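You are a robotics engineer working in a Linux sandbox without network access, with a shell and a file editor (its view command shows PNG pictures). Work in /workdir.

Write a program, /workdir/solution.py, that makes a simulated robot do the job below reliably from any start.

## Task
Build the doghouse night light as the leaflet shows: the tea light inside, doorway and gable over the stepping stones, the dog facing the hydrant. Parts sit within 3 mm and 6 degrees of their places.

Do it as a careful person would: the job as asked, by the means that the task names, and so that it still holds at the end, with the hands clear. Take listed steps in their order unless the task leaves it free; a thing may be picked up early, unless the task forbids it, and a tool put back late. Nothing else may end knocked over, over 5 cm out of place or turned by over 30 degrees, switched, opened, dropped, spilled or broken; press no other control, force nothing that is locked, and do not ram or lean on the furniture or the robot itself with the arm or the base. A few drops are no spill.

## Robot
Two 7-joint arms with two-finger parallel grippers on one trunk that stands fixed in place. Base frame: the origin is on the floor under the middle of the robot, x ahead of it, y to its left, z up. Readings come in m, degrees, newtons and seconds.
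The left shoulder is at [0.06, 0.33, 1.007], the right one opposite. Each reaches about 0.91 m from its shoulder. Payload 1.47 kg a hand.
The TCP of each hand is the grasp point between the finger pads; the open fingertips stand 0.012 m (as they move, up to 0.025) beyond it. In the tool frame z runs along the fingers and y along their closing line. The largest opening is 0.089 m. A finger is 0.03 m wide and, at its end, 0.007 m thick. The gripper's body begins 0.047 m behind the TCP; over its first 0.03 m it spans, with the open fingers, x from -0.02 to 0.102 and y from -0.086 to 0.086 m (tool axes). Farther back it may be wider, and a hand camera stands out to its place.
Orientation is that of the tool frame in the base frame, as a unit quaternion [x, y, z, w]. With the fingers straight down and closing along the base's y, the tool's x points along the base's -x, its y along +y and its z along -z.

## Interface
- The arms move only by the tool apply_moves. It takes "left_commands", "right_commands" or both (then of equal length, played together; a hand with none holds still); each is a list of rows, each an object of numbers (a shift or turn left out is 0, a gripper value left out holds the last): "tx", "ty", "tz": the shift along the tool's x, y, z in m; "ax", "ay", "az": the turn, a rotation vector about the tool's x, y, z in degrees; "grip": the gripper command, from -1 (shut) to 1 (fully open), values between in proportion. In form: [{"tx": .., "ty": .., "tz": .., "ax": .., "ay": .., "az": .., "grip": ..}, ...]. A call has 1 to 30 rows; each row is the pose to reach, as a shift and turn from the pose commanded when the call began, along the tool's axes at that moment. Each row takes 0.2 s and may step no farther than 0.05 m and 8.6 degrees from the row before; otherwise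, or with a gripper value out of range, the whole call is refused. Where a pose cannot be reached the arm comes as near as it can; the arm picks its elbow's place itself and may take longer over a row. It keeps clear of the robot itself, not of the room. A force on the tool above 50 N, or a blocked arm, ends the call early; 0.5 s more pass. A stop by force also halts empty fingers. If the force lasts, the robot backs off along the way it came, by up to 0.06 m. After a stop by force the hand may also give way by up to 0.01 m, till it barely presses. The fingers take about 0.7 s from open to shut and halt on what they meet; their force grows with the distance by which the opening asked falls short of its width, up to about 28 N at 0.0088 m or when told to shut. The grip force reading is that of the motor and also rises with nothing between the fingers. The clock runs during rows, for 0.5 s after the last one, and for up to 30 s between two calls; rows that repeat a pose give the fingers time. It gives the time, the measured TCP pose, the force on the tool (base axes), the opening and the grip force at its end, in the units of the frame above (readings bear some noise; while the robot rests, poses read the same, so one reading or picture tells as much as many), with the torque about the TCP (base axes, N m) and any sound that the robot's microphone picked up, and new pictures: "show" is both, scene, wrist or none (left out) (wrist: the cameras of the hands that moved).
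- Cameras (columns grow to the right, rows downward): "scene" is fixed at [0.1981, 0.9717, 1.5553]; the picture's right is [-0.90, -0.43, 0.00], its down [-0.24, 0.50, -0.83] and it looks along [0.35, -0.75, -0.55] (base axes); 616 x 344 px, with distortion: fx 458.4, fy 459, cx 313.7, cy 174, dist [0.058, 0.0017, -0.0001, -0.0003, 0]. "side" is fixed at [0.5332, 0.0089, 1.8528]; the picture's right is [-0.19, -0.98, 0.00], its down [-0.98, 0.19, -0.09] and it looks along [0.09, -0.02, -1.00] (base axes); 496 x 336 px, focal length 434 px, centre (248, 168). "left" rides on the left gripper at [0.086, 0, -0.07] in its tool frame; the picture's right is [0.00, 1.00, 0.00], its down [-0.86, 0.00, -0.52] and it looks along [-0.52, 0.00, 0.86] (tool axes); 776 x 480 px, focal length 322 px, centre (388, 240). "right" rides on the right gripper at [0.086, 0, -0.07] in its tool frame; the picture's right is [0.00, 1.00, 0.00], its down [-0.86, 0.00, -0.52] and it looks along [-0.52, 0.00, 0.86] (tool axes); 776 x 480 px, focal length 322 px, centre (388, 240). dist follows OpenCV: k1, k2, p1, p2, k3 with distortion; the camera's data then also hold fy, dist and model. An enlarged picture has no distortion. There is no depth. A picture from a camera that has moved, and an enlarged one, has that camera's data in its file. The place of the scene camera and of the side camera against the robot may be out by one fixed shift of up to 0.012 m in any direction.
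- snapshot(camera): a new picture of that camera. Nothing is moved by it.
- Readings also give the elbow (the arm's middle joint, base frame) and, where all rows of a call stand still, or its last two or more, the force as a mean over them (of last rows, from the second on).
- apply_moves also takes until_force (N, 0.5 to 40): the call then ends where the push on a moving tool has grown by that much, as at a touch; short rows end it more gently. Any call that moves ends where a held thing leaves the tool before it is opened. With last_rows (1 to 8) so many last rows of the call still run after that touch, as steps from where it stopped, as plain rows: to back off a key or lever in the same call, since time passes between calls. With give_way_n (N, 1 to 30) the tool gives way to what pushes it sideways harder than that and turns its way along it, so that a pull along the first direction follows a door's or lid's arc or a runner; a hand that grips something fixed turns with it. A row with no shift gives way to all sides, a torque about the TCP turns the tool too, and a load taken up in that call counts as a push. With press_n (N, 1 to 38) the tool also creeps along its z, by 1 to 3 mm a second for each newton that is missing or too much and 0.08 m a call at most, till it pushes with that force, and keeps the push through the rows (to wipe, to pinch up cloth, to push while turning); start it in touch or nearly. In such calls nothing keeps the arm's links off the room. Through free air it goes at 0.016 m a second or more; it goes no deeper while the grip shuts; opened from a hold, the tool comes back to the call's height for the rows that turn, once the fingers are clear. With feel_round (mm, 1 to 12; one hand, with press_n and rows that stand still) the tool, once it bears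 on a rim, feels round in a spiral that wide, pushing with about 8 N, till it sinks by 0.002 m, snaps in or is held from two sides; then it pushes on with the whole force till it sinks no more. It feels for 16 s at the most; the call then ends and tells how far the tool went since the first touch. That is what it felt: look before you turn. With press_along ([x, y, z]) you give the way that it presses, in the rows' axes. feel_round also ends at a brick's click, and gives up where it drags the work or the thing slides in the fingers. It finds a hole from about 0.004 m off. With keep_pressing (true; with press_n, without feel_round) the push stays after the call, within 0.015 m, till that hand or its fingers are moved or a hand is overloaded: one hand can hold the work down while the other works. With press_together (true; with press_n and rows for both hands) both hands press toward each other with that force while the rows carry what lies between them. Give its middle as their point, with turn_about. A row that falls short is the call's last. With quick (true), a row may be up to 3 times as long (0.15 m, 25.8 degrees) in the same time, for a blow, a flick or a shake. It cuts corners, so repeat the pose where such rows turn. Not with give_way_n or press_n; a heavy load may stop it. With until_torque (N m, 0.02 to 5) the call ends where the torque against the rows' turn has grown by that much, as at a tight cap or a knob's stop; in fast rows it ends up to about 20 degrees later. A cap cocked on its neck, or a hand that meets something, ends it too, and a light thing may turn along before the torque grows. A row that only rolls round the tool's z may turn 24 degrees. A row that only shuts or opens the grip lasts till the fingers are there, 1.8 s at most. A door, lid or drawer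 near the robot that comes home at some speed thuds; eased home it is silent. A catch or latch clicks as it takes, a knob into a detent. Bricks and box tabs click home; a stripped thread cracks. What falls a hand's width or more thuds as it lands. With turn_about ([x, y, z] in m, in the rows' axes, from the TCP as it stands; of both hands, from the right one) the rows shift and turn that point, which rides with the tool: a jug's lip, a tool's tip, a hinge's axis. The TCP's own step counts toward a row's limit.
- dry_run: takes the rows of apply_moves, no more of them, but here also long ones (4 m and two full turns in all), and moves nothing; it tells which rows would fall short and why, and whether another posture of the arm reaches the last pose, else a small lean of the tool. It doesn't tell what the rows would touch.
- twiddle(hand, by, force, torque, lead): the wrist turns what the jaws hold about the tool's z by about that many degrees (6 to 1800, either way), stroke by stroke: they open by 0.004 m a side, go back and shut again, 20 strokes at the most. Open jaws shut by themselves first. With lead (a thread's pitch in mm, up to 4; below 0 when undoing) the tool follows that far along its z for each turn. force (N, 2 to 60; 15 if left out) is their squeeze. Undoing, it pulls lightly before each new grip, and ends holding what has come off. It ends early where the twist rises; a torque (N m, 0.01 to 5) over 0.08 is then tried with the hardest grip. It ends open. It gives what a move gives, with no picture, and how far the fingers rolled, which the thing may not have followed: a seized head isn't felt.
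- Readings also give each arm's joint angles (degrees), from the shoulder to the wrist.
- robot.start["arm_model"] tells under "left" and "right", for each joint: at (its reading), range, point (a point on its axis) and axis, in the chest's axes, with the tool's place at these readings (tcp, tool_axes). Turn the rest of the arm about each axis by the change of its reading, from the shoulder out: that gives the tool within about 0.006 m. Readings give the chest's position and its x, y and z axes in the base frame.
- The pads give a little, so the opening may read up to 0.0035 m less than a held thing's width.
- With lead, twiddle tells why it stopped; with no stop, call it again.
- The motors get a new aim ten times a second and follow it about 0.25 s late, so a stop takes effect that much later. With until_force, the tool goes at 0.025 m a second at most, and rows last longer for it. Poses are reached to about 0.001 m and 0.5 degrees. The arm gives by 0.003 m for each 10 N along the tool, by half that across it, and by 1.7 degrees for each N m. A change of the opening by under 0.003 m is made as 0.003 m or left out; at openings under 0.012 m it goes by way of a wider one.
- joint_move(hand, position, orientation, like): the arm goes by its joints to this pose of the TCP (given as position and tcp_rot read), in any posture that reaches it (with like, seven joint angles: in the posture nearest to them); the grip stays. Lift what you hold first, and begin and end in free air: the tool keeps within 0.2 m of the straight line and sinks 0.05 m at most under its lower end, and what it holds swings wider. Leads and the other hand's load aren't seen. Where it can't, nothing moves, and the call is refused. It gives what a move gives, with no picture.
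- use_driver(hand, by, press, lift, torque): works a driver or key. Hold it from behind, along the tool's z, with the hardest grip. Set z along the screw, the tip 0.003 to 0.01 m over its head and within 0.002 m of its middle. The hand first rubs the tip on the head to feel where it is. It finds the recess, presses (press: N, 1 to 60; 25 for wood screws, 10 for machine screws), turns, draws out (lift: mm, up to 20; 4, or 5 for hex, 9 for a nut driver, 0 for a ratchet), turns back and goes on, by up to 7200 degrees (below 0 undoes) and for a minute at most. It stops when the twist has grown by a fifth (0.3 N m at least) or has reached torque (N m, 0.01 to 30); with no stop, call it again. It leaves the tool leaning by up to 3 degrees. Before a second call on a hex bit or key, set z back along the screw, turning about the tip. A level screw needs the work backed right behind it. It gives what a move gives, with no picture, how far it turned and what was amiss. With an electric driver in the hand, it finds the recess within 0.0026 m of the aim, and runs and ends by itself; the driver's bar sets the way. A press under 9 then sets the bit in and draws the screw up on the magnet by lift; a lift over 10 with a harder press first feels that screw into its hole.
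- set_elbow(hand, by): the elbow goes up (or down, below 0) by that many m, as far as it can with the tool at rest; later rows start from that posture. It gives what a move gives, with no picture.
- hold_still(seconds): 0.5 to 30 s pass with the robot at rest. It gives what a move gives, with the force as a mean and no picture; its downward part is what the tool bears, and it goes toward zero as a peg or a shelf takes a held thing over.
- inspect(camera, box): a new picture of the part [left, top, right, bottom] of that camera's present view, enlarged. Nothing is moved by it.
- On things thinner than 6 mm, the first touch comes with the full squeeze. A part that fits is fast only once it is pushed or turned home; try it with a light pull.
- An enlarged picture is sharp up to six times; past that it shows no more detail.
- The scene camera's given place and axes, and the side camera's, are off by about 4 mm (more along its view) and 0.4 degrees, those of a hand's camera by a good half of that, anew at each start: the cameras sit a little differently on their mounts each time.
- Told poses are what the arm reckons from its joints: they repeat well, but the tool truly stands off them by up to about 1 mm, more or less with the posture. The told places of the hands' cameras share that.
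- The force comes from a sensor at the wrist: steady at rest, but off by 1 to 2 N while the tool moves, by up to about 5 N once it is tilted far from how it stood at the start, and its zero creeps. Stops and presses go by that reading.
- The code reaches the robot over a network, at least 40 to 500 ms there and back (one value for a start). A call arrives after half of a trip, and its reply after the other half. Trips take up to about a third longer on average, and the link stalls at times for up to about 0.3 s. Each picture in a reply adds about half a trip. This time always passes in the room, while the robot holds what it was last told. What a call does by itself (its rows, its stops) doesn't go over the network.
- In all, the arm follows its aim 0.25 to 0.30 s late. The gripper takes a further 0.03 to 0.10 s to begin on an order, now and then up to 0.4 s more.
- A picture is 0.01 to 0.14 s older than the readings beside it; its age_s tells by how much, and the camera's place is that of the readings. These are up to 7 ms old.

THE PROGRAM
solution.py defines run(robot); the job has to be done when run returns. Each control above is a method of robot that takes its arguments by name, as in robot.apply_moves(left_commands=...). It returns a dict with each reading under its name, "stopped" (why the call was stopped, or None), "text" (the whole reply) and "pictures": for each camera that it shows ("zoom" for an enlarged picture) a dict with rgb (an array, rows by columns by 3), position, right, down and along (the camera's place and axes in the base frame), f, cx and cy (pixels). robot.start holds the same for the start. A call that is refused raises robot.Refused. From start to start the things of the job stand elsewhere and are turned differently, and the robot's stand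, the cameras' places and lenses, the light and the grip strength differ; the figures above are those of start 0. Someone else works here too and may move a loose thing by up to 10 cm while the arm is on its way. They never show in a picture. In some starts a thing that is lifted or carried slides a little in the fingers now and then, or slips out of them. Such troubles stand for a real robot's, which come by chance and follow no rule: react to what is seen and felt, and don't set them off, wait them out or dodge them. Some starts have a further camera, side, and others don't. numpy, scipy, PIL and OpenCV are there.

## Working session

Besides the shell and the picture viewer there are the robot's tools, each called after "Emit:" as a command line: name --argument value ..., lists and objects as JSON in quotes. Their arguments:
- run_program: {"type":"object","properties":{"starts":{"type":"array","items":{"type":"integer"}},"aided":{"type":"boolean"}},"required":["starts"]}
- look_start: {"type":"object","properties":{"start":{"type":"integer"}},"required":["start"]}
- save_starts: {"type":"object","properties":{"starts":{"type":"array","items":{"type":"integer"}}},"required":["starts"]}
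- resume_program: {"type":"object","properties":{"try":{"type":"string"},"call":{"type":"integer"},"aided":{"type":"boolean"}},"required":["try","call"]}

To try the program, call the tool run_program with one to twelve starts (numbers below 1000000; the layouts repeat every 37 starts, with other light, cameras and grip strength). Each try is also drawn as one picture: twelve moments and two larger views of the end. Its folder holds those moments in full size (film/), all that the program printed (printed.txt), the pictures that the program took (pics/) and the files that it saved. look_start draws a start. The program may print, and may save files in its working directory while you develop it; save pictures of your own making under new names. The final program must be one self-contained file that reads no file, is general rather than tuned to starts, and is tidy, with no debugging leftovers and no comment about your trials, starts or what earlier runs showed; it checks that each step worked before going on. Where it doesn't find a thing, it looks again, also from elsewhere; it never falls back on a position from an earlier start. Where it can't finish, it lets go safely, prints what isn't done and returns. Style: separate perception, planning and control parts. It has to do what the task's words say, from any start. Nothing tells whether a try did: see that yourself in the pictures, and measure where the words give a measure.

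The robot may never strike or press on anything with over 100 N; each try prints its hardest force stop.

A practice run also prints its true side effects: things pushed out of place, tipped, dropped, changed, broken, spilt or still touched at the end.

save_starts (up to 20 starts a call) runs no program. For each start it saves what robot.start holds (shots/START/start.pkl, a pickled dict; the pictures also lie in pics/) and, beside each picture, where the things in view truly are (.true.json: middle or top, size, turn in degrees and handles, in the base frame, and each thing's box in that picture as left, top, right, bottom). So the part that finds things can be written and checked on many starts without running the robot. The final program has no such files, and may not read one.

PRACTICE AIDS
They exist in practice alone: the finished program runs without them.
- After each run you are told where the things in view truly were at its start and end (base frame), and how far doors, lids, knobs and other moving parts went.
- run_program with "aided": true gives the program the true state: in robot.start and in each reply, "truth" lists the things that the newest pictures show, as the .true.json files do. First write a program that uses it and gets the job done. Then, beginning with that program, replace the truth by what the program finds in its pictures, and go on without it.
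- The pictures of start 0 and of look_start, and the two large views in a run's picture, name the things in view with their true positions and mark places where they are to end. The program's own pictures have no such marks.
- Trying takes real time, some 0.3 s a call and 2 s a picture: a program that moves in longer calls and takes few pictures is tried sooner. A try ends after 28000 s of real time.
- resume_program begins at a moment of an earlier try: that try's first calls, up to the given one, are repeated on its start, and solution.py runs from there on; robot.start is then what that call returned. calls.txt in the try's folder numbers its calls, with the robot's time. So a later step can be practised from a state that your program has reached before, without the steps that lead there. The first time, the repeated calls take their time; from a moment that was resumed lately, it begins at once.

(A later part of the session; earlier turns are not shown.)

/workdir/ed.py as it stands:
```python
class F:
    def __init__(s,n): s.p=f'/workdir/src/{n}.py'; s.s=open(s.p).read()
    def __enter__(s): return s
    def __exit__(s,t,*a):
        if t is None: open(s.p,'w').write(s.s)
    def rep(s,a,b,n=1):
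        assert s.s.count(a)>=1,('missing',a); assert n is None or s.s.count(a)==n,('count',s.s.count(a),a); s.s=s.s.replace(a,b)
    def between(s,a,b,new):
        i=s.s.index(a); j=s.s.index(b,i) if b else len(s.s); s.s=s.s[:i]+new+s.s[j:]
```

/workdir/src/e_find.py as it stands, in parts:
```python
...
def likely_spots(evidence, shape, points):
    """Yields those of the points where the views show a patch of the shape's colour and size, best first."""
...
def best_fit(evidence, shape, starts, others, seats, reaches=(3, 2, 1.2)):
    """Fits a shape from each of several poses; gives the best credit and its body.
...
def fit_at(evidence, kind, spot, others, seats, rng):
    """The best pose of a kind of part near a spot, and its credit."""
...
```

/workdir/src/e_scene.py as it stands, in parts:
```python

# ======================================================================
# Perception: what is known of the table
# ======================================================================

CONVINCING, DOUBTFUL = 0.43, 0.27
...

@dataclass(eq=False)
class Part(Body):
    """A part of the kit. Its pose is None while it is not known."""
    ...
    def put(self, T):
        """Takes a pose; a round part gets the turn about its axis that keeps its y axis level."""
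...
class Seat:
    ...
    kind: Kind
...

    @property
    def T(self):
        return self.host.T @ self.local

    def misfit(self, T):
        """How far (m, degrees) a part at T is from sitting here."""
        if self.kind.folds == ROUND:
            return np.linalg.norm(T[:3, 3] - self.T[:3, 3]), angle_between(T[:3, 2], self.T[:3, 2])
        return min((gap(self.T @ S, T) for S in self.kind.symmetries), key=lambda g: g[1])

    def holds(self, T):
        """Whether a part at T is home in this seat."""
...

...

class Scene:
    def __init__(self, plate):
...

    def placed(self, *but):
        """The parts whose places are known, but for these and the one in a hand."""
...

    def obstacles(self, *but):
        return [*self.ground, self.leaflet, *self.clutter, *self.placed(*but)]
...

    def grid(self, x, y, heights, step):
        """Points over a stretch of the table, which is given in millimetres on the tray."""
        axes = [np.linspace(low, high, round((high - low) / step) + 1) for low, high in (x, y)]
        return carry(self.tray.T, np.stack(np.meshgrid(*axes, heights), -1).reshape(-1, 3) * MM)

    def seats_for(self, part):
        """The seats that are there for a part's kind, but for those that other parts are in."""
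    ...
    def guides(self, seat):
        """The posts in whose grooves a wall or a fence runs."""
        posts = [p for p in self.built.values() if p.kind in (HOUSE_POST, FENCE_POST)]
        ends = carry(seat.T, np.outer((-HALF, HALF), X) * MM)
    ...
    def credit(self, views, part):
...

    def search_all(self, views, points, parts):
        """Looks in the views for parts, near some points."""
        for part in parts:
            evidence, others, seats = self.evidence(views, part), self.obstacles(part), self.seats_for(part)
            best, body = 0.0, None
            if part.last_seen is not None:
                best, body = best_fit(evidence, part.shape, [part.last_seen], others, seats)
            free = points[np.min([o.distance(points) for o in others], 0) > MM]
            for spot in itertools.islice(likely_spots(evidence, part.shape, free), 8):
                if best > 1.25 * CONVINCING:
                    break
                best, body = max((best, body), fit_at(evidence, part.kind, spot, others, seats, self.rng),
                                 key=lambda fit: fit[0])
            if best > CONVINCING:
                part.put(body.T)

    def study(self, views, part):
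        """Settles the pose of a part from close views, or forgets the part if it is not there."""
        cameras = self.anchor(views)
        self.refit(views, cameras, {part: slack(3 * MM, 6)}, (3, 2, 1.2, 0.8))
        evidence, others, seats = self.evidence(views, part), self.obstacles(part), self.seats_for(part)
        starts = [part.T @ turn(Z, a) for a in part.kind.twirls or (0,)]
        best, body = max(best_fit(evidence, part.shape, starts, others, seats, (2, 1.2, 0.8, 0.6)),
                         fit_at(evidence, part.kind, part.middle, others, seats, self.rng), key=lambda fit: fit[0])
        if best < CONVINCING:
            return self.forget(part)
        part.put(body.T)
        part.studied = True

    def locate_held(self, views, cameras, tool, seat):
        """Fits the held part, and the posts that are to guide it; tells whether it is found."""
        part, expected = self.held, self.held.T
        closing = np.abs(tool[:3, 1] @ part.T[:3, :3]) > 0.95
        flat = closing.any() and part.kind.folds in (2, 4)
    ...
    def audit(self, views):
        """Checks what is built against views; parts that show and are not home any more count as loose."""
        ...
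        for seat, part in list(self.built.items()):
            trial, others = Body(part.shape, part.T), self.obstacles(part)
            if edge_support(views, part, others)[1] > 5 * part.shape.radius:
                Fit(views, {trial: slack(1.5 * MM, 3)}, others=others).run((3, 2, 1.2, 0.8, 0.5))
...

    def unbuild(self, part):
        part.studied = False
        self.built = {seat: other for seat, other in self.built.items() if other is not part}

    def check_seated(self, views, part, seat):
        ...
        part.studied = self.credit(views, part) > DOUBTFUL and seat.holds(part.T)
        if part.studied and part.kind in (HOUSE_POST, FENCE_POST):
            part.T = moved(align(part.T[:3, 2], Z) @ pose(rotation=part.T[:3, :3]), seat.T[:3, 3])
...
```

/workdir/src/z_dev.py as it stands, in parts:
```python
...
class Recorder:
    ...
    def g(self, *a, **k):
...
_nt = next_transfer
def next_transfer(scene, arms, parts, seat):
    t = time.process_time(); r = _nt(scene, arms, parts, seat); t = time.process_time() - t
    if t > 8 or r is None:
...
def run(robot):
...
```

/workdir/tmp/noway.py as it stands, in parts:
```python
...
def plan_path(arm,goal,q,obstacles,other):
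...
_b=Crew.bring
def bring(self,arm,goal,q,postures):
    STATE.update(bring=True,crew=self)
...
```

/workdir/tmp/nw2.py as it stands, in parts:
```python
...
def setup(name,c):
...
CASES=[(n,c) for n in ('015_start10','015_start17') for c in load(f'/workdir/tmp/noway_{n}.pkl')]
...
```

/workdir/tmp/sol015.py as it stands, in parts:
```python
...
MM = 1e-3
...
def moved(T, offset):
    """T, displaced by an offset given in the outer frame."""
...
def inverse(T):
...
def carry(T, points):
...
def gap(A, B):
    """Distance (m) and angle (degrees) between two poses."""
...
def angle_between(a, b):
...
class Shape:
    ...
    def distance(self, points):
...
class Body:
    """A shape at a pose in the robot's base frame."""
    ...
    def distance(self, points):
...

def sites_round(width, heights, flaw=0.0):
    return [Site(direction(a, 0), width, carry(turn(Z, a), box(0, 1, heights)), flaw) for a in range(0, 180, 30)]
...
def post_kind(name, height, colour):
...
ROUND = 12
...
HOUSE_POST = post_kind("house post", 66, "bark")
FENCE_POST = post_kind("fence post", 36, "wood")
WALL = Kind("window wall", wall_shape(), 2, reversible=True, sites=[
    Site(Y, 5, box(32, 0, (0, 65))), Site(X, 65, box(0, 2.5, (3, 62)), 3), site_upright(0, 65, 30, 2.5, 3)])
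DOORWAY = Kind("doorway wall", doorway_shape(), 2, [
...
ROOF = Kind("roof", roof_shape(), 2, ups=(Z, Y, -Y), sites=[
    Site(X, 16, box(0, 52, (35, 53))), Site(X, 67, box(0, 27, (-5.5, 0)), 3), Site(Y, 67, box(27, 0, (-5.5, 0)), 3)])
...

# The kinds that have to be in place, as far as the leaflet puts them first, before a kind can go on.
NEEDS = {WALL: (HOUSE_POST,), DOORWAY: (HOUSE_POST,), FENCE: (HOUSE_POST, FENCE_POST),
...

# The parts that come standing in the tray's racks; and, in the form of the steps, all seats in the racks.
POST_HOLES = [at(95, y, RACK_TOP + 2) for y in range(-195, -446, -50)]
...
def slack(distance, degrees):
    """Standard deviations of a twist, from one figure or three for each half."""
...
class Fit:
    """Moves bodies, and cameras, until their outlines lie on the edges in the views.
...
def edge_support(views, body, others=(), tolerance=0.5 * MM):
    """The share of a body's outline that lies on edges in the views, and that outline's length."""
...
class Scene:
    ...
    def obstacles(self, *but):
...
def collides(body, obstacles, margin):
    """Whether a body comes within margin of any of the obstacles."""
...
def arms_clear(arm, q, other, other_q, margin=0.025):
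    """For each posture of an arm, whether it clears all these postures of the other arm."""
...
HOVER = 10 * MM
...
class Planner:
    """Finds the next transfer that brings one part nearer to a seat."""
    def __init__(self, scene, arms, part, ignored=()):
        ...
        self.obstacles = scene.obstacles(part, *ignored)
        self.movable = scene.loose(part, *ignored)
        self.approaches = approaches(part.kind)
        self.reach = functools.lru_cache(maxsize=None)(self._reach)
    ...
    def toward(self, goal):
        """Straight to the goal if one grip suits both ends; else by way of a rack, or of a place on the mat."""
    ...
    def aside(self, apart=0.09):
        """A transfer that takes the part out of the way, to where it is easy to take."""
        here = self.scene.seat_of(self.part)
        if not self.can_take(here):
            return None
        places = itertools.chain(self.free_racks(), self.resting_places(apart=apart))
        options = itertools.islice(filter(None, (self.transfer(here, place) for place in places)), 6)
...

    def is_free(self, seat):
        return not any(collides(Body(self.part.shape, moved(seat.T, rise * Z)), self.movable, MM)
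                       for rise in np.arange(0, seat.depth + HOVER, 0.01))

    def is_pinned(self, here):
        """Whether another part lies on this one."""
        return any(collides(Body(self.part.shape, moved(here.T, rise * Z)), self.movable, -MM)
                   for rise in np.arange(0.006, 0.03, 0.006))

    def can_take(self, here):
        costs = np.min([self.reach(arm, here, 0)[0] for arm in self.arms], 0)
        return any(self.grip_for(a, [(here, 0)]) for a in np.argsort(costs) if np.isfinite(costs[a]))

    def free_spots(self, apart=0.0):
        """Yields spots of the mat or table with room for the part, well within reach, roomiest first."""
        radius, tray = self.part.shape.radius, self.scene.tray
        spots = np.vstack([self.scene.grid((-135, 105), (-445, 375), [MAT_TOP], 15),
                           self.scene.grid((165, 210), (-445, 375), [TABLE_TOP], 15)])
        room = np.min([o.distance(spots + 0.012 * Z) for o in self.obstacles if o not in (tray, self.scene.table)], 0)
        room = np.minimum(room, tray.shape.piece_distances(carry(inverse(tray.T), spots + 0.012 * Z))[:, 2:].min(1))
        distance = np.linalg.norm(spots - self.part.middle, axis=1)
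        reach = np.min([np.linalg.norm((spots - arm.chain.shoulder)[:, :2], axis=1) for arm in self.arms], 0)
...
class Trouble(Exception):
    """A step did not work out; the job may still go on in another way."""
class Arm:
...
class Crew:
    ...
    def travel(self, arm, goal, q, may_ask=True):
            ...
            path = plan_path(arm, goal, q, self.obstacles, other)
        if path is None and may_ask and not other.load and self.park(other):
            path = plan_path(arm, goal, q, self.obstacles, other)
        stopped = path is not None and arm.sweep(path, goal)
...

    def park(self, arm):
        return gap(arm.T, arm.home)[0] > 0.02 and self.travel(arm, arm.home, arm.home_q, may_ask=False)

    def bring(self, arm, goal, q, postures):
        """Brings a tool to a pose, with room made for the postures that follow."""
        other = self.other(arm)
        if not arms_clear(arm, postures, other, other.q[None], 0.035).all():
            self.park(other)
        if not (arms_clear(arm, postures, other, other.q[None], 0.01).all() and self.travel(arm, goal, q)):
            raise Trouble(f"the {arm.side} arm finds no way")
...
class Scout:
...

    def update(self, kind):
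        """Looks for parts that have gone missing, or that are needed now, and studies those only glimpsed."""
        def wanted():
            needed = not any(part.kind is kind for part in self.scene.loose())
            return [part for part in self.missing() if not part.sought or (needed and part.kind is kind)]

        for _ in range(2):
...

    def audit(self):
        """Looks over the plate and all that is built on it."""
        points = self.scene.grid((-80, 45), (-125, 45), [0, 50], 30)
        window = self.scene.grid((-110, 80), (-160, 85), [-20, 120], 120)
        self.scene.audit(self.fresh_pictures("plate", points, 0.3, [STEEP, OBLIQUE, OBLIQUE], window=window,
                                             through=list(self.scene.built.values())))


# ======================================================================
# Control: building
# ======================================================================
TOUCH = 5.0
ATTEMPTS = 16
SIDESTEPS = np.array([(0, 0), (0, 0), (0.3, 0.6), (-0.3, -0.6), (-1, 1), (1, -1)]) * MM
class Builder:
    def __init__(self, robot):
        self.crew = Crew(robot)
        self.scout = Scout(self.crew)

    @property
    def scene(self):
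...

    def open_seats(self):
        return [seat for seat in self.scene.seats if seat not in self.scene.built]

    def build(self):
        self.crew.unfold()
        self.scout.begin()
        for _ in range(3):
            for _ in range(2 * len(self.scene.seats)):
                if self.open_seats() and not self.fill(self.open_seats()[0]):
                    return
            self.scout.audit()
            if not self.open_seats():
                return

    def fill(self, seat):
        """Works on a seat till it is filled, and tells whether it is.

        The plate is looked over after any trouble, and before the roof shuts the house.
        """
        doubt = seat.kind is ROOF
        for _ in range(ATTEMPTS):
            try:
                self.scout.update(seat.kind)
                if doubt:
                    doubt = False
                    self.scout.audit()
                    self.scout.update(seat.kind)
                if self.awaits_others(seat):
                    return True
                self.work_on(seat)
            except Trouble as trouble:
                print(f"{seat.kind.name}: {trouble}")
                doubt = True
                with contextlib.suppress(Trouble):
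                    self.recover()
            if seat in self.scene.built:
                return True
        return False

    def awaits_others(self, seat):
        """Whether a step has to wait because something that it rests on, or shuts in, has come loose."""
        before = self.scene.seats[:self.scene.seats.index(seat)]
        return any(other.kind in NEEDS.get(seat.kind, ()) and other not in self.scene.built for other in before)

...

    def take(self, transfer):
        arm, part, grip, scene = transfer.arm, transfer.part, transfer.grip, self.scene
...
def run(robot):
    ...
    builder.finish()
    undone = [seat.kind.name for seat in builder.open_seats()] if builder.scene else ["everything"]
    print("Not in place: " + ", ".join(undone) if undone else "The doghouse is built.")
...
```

```bash
cd /workdir && python3 - <<'E'
from ed import F
with F('g_motion') as f:
    f.rep('''    routes = [[arm.q, *up, *via, *down, goal_q] for via in ([], [arm.home_q])
''','''    drawn_in = [np.r_[q[0], arm.home_q[1:]] for q in (arm.q, goal_q)]
    routes = [[arm.q, *up, *via, *down, goal_q] for via in ([], [arm.home_q], drawn_in[:1], drawn_in[1:], drawn_in)
''')
E
cat > tmp/nw3.py <<'E'
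__name__='x'
exec(open('/workdir/tmp/nw2.py').read())
for n,c in CASES:
    sc,arm,other=setup(n,c); ob=sc.obstacles(); t=time.time()
    print(n,c['call'],arm.side,'direct',plan_path(arm,c['goal'],c['q'],ob,other) is not None,'self home',plan_path(arm,arm.home,arm.home_q,ob,other) is not None,'other home',plan_path(other,other.home,other.home_q,ob,arm) is not None,f'{time.time()-t:.1f}')
E
OMP_NUM_THREADS=1 python3 tmp/nw3.py
```

```text
015_start10 171 left direct False self home False other home True 0.5
015_start10 282 left direct True self home True other home False 0.7
015_start10 282 right direct False self home False other home True 0.6
015_start10 380 left direct False self home False other home True 0.3
015_start17 649 left direct True self home True other home True 0.7
015_start17 649 left direct True self home True other home True 0.5
```

```bash
cd /workdir && python3 - <<'E'
from ed import F
import re
s=open('src/e_scene.py').read()
a=s.index('@dataclass(eq=False)\nclass Part'); b=s.index('class Scene:')
classes=s[a:b]; open('src/e_scene.py','w').write(s[:a]+s[b:])
with F('c_kit') as f:
    f.rep('def sites_round(',classes+'def sites_round(')
    f.between('# The kinds that have to be in place','# The parts that come standing','')
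    f.rep('''    def misfit(self, T):
        """How far (m, degrees) a part at T is from sitting here."""
        if self.kind.folds == ROUND:
            return np.linalg.norm(T[:3, 3] - self.T[:3, 3]), angle_between(T[:3, 2], self.T[:3, 2])
        return min((gap(self.T @ S, T) for S in self.kind.symmetries), key=lambda g: g[1])
''','''    def nearest(self, T):
        """Of the poses in which a part sits here, the one that is turned most like T."""
        return min((self.T @ S for S in self.kind.symmetries), key=lambda home: gap(home, T)[1])

    def misfit(self, T):
        """How far (m, degrees) a part at T is from sitting here."""
        if self.kind.folds == ROUND:
            return np.linalg.norm(T[:3, 3] - self.T[:3, 3]), angle_between(T[:3, 2], self.T[:3, 2])
        return gap(self.nearest(T), T)
''')
    f.rep('''FENCE_POST = post_kind("fence post", 36, "wood")
''','''FENCE_POST = post_kind("fence post", 36, "wood")
POSTS = HOUSE_POST, FENCE_POST
''')
with F('e_scene') as f:
    f.rep('''    def placed(self, *but):''','''    @property
    def open_seats(self):
        return [seat for seat in self.seats if seat not in self.built]

    def placed(self, *but):''')
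    f.rep('''    def obstacles(self, *but):''','''    def built_in(self, seats):
        return [self.built[seat] for seat in seats if seat in self.built]

    def strays(self):
        """The loose parts that lie on the plate, or have fallen close by it."""
        def beyond_rim(part):
            x, y, _ = carry(inverse(self.plate.T), part.middle)
            return self.plate.shape.distance(np.array([(x, y, -MM)]))[0]

        return [part for part in self.loose() if beyond_rim(part) < (0 if part.last_seen is None else 0.04)]

    def obstacles(self, *but):''')
    f.rep('''    def grid(self, x, y, heights, step):
        """Points over a stretch of the table, which is given in millimetres on the tray."""
        axes = [np.linspace(low, high, round((high - low) / step) + 1) for low, high in (x, y)]
        return carry(self.tray.T, np.stack(np.meshgrid(*axes, heights), -1).reshape(-1, 3) * MM)
''','''    def grid(self, x, y, heights, step, on=None):
        """Points over a stretch of the table, which is given in millimetres on the tray or on another body."""
        axes = [np.linspace(low, high, round((high - low) / step) + 1) for low, high in (x, y)]
        return carry((on or self.tray).T, np.stack(np.meshgrid(*axes, heights), -1).reshape(-1, 3) * MM)
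''')
    f.rep('if p.kind in (HOUSE_POST, FENCE_POST)]','if p.kind in POSTS]')
    f.rep('part.kind in (HOUSE_POST, FENCE_POST):','part.kind in POSTS:')
    f.between('    def search_all(','    def study(','''    def search_all(self, views, points, parts):
        for part in parts:
            self.search(views, points, part)

    def search(self, views, points, part):
        """Looks for a part: where it was, at points where its colour shows, and in the house and the yard."""
        evidence, others, seats = self.evidence(views, part), self.obstacles(part), self.seats_for(part)
        fits = [] if part.last_seen is None else [best_fit(evidence, part.shape, [part.last_seen], others, seats)]

        def spots():
            free = points[np.min([other.distance(points) for other in others], 0) > MM]
            yield from itertools.islice(likely_spots(evidence, part.shape, free), 8)
            if self.built:
                yield from self.grid((-12, 12), (-100, 20), (15, 45, 80), 30, self.plate)
            yield from [body.middle for _, body in fits[:3]] * 3

        for spot in spots():
            if fits and fits[0][0] > 1.25 * CONVINCING:
                break
            fits.append(fit_at(evidence, part.kind, spot, others, seats, self.rng))
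            fits.sort(key=lambda fit: -fit[0])
        if fits and fits[0][0] > CONVINCING:
            part.put(fits[0][1].T)

''')
    f.rep('''        part.put(body.T)
        part.studied = True
''','''        part.put(body.T)
        part.studied = True
        for seat in self.open_seats:
            if seat in seats and np.less(seat.misfit(part.T), (5 * MM, 10)).all():
                home = self.pose_at_home(views, part, seat)
                if home is not None:
                    part.T, self.built[seat] = home, part

    def pose_at_home(self, views, part, seat):
        """The pose of a part in its seat; None if the views refute it, or clearly favour a pose that is not home."""
        evidence, others = self.evidence(views, part), self.obstacles(part)
        home, free = Body(part.shape, seat.nearest(part.T)), Body(part.shape, part.T)
        Fit(views, {home: slack(0.5 * MM, 1)}, others=others).run((1.5, 1.2, 0.8, 0.5))
        Fit(views, {free: slack(1.5 * MM, 3)}, others=others).run((3, 2, 1.2, 0.8, 0.5))
        at_home, anywhere = (credit(evidence, body, others, enough=3) for body in (home, free))
        if seat.holds(free.T) and anywhere > DOUBTFUL:
            return free.T
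        return home.T if seat.holds(home.T) and at_home > max(DOUBTFUL, anywhere - 0.1) else None
''')
    f.between('''            trial, others = Body(part.shape, part.T), self.obstacles(part)
            if edge_support(views, part, others)[1] > 5''','''    def unbuild(''','''            shows = edge_support(views, part, self.obstacles(part))[1] > 5 * part.shape.radius
            if shows and self.pose_at_home(views, part, seat) is None:
                self.unbuild(part)

''')
with F('h_plan') as f:
    f.rep('''        self.movable = scene.loose(part, *ignored)
''','''        self.others = scene.placed(part, *ignored)
''')
    f.rep('''        if not self.can_take(here):
            return None
        places =''','''        if self.is_pinned(here) or not self.can_take(here):
            return None
        places =''')
    f.between('    def is_free(self, seat):','    def can_take(','''    def is_free(self, seat):
        """Whether nothing is in the way into a seat, but for what the leaflet puts there first."""
        steps = self.scene.seats
        footing = self.scene.built_in(steps[:steps.index(seat)]) if seat in steps else []
        others = [other for other in self.others if other not in footing]
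        return not any(collides(Body(self.part.shape, moved(seat.T, rise * Z)), others, MM)
                       for rise in np.arange(0, seat.depth + HOVER, 0.01))

    def is_pinned(self, here):
        """Whether another part is over this one, or is held up by it."""
        built = [other for other in self.others if other in self.scene.built.values()]
        if self.part.kind in POSTS and here.depth and collides(self.part, built, 1.5 * MM):
            return True
        return any(collides(Body(self.part.shape, moved(here.T, rise * Z)), self.others, -1.5 * MM)
                   for rise in np.arange(0.006, 0.03, 0.006))

    def can_serve(self, seat):
        """Whether the part could be put into a seat at all."""
        return self.is_free(seat) and self.can_take(seat)

''')
    f.between('def next_transfer(',None,'''def next_transfer(scene, arms, seat):
    """The next transfer that serves to fill a seat, or None. What has fallen on or by the plate has to go first."""
    for stray in scene.strays():
        planner = Planner(scene, arms, stray)
        transfer = ((stray.kind is seat.kind and planner.toward(seat)) or planner.aside()
                    or clearing_transfer(scene, arms, stray, Planner.aside, scene.seats))
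        if transfer:
            return transfer
    planners = [Planner(scene, arms, part) for part in scene.loose() if part.kind is seat.kind]
    options = list(filter(None, (planner.toward(seat) for planner in planners)))
    if options:
        return min(options, key=lambda transfer: transfer.cost + 100 * (transfer.seat is not seat))
    later = scene.seats[scene.seats.index(seat):]
    remedies = itertools.chain(
        (clearing_transfer(scene, arms, p.part, lambda other: other.toward(seat), later, seat) for p in planners),
        (p.aside(apart=0.03) for p in planners if p.can_serve(seat)),
        (clearing_transfer(scene, arms, p.part, lambda other: other.can_serve(seat) and other.aside(), later, seat)
         for p in planners))
    return next(filter(None, remedies), None)


def clearing_transfer(scene, arms, part, wish, steps, seat=None, levels=3):
    """A transfer of something that keeps the planner for a part from fulfilling a wish, or None.

    Loose parts may be moved and, if that is not enough, the parts of these steps, the latest first.
    """
    places = np.array([part.middle, seat.T[:3, 3] if seat else part.middle])
    loose = sorted(scene.loose(), key=lambda other: -other.distance(places).min())
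    in_way = [other for other in scene.built_in(steps) + loose
              if other is not part and other.distance(places).min() < 0.1]
    if not (levels and in_way and wish(Planner(scene, arms, part, in_way))):
        return None
    for other in list(in_way):
        if wish(Planner(scene, arms, part, [o for o in in_way if o is not other])):
            in_way.remove(other)
    transfers = itertools.chain(
        (Planner(scene, arms, other).aside() for other in in_way[::-1]),
        (clearing_transfer(scene, arms, other, Planner.aside, steps, None, levels - 1) for other in in_way[::-1]))
    return next(filter(None, transfers), None)
''')
with F('i_arm') as f:
    f.rep('''        if path is None and may_ask and not other.load and self.park(other):
''','''        if path is None and may_ask and self.make_way(arm):
''')
    f.between('    def park(self, arm):','    def bring(','''    def park(self, arm):
        return not arm.is_home and self.travel(arm, arm.home, arm.home_q, may_ask=False)

    def make_way(self, arm):
        """Sends the other arm home; where this one shuts it in, this one goes home first. Tells whether it went."""
        other = self.other(arm)
        return not (other.load or other.is_home) and (self.park(other) or (self.park(arm) and self.park(other)))

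''')
    f.rep('''            self.park(other)
        if not (arms_clear(arm, postures''','''            self.make_way(arm)
        if not (arms_clear(arm, postures''')
    f.rep('''    @property
    def is_twisted(self):''','''    @property
    def is_home(self):
        return gap(self.T, self.home)[0] < 0.02

    @property
    def is_twisted(self):''')
with F('j_build') as f:
    f.rep('''    def update(self, kind):
        """Looks for parts that have gone missing, or that are needed now, and studies those only glimpsed."""
        def wanted():
            needed = not any(part.kind is kind for part in self.scene.loose())
            return [part for part in self.missing() if not part.sought or (needed and part.kind is kind)]
''','''    def update(self):
        """Looks for parts that have gone missing, or that are needed now, and studies those only glimpsed."""
        def wanted():
            needed = {seat.kind for seat in self.scene.open_seats[:1]} - {part.kind for part in self.scene.loose()}
            return [part for part in self.missing() if not part.sought or part.kind in needed]
''')
    f.between('    def audit(self):','''

# ======================================================================
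# Control: building''','''    def audit(self):
        """Looks over the plate: at all that is built on it, and for what may have fallen there."""
        scene = self.scene
        points = scene.grid((-80, 45), (-125, 45), [0, 50], 30, scene.plate)
        window = scene.grid((-110, 80), (-160, 85), [-20, 120], 120, scene.plate)
        views = self.fresh_pictures("plate", points, 0.3, [STEEP, OBLIQUE, OBLIQUE], window=window,
                                    through=list(scene.built.values()))
        scene.audit(views)
        scene.search_all(views, scene.grid((-110, 80), (-160, 85), (*SEARCH_HEIGHTS, 40), 4), self.missing())
''')
    f.rep('ATTEMPTS = 16','PATIENCE = 24')
    f.rep('''        self.scout = Scout(self.crew)
''','''        self.scout = Scout(self.crew)
        self.patience, self.in_doubt = PATIENCE, False
''')
    f.between('    def open_seats(self):','    def take(self','''    def build(self):
        """Works on the first open seat till none is left, or till many attempts have brought no progress."""
        self.crew.unfold()
        self.scout.begin()
        most = 0
        while self.patience > 0 and (self.scene.open_seats or self.in_doubt):
            self.patience -= 1
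            try:
                self.look()
                if self.scene.open_seats:
                    self.work_on(self.scene.open_seats[0])
            except Trouble as trouble:
                print(f"Setback: {trouble}")
                self.in_doubt = True
                with contextlib.suppress(Trouble):
                    self.recover()
            if len(self.scene.built) > most:
                most, self.patience = len(self.scene.built), PATIENCE

    def look(self):
        self.scout.update()
        if self.in_doubt:
            self.scout.audit()
            self.scout.update()
            self.in_doubt = False

    def work_on(self, seat):
        """Makes one transfer toward filling a seat. The work is looked over before the roof shuts it, and when done."""
        transfer = next_transfer(self.scene, self.crew.arms, seat)
        if transfer is None:
            self.patience -= 4
            for part in self.scene.loose():
                part.studied &= part.kind is not seat.kind
            raise Trouble(f"no {seat.kind.name} can be brought to its place")
        try:
            self.take(transfer)
            self.put(transfer)
        except Trouble:
            transfer.part.failures[transfer.manner] += transfer.part.T is not None
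            raise
        left = self.scene.open_seats
        self.in_doubt = not left or (left[0].kind is ROOF and seat.kind is not ROOF)

''')
    f.rep('''        part.studied = False
        arm.open_to(max(opening, 13 * MM))''','''        part.studied, part.last_seen = False, None
        arm.open_to(max(opening, 13 * MM))''')
    f.rep('for seat in builder.open_seats()]','for seat in builder.scene.open_seats]')
s=open('src/z_dev.py').read()
s=s.replace("def next_transfer(scene, arms, parts, seat):","def next_transfer(scene, arms, seat):").replace("_nt(scene, arms, parts, seat)","_nt(scene, arms, seat)")
open('src/z_dev.py','w').write(s)
E
grep -n "next_transfer" tmp/*.py | head; cat tmp/t4.py; cat tmp/drop.py
```

```text
tmp/drop.py:29:        t=time.time(); tr=next_transfer(sc,arms,[part],seat); t=time.time()-t
tmp/e2.py:187:    f.between("    def can_take(self","def next_transfer",'''    def can_take(self, here):
tmp/e3.py:113:    f.between("def next_transfer",None,'''def next_transfer(scene, arms, parts, seat):
tmp/sol015.py:1919:def next_transfer(scene, arms, parts, seat):
tmp/sol015.py:2386:        transfer = next_transfer(self.scene, self.crew.arms, parts, seat)
tmp/sol015.py:2677:_nt = next_transfer
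tmp/sol015.py:2678:def next_transfer(scene, arms, parts, seat):
tmp/t4.py:7:            t=time.time(); tr=next_transfer(sc,arms,[p for p in sc.loose() if p.kind is seat.kind],seat); t=time.time()-t
exec(open('/workdir/dev.py').read())
import sys
for n in [int(a) for a in sys.argv[1:]]:
    sc=offline_scene(n); arms=fake_arms(n); txt=f'{n}: '; t0=time.time()
    for seat in sc.seats:
        for k in range(5):
            t=time.time(); tr=next_transfer(sc,arms,[p for p in sc.loose() if p.kind is seat.kind],seat); t=time.time()-t
            if tr is None: txt+=f' ***{seat.kind.name} NONE {t:.0f}s***'; p=next(p for p in sc.loose() if p.kind is seat.kind); p.T=seat.T; sc.built[seat]=p; break
            a=angle_between((tr.part.T@tr.grip.tool)[:3,2],-Z); tr.part.put(tr.seat.T@tr.symmetry); b=angle_between((tr.seat.T@tr.symmetry@tr.grip.tool)[:3,2],-Z)
            txt+=f" {tr.part.kind.name.split()[0][:4]}{'' if tr.seat is seat else '>RACK' if tr.seat.depth else '>MAT'}:{tr.arm.side[0]}{tr.cost:.0f}"+(f'/{a:.0f}' if a>3 or b>3 else '')+(f'/{b:.0f}' if abs(a-b)>3 else '')+(f'({t:.0f}s)' if t>2 else '')
            if tr.seat is seat: sc.built[seat]=tr.part; break
    print(txt,f'{time.time()-t0:.0f}s',flush=True)
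exec(open('/workdir/dev.py').read())
import mujoco,sys
def settle(sc,part,T,vel,spin):
    assets=[];geoms=[]
    def mesh(pts):
        assets.append(f'<mesh name="m{len(assets)}" vertex="{" ".join(f"{v:.6f}" for v in pts.ravel())}"/>'); return f'<geom type="mesh" mesh="m{len(assets)-1}"/>'
    for o in sc.obstacles(part):
        for c in o.shape.piece_corners: geoms.append(mesh(carry(o.T,c)))
    q=Rotation.from_matrix(T[:3,:3]).as_quat()[[3,0,1,2]]
    body=''.join(mesh(c) for c in part.shape.piece_corners)
    xml=f'<mujoco><option timestep="0.001" cone="elliptic"/><default><geom density="600" friction="0.6 0.005 0.0005" condim="6" solref="0.004 0.7"/></default><asset>{"".join(assets)}</asset><worldbody>{"".join(geoms)}<body pos="{T[0,3]} {T[1,3]} {T[2,3]}" quat="{" ".join(map(str,q))}"><freejoint/>{body}</body></worldbody></mujoco>'
    m=mujoco.MjModel.from_xml_string(xml); d=mujoco.MjData(m); d.qvel[:3]=vel; d.qvel[3:]=spin
    mujoco.mj_step(m,d,2000)
    return pose(d.qpos[:3].copy(),Rotation.from_quat(d.qpos[[4,5,6,3]]).as_matrix())
def case(seed):
    rng=np.random.default_rng(seed); n=STARTS[seed%len(STARTS)]; sc=offline_scene(n); step=int(rng.integers(19))
    for seat in sc.seats[:step]:
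        p=next((p for p in sc.loose() if p.kind is seat.kind)); p.T=seat.T; sc.built[seat]=p
    seat=sc.seats[step]; part=next(p for p in sc.loose() if p.kind is seat.kind)
    u=np.clip(rng.uniform(-0.1,1.3),0.03,1); a,b=part.T[:3,3],seat.T[:3,3]; T=seat.T.copy(); T[:3,3]=a+u*(b-a)+np.r_[rng.normal(size=2)*(0.003+0.06*u*(1-u)),0]
    T=T@turn(Z,rng.uniform(-90,90)*(1-u))@turn(rng.normal(size=3),rng.uniform(0,8)); T[2,3]=max(b[2]+seat.depth+0.02,SAFE_HEIGHT-part.shape.low[2] if u<.9 else 0)
    while collides(Body(part.shape,T),sc.obstacles(part),0.01): T[2,3]+=0.01
    part.put(settle(sc,part,T,np.r_[unit((b-a)[:2])*0.8*u*(1-u)+rng.normal(size=2)*.02,0],rng.normal(size=3)*1.5))
    return n,sc,seat,part,u
def solve(n,sc,seat,part):
    arms=fake_arms(n); txt=''
    for k in range(6):
        if seat.holds(part.T): return True,txt
        t=time.time(); tr=next_transfer(sc,arms,[part],seat); t=time.time()-t
        if tr is None: return False,txt+f' NONE({t:.0f}s)'
        a=angle_between((tr.part.T@tr.grip.tool)[:3,2],-Z); tr.part.put(tr.seat.T@tr.symmetry); b=angle_between((tr.seat.T@tr.symmetry@tr.grip.tool)[:3,2],-Z)
        txt+=f" {'' if tr.part is part else '['+tr.part.kind.name+']'}{'seat' if tr.seat is seat else 'RACK' if tr.seat.depth else 'MAT'}:{tr.arm.side[0]}{tr.cost:.0f}w{tr.grip.width*1e3:.0f}/{a:.0f}/{b:.0f}"+(f'({t:.0f}s)' if t>4 else '')
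    return False,txt+' LOOP'
if __name__=='__main__':
  for seed in (range(int(sys.argv[1]),int(sys.argv[2])) if sys.argv[1]!='l' else map(int,sys.argv[2:])):
    n,sc,seat,part,u=case(seed); loc=np.round(carry(inverse(sc.tray.T),part.middle)*1e3).astype(int).tolist()
    head=f'{seed} s{n} {sc.seats.index(seat)} {part.kind.name} u{u:.1f} at {loc} up {np.round(part.T[2,:3],1).tolist()}'
    ok,txt=solve(n,sc,seat,part) if loc[2]>-60 else (False,' FELL'); print('ok ' if ok else 'BAD',head,txt,flush=True)
```

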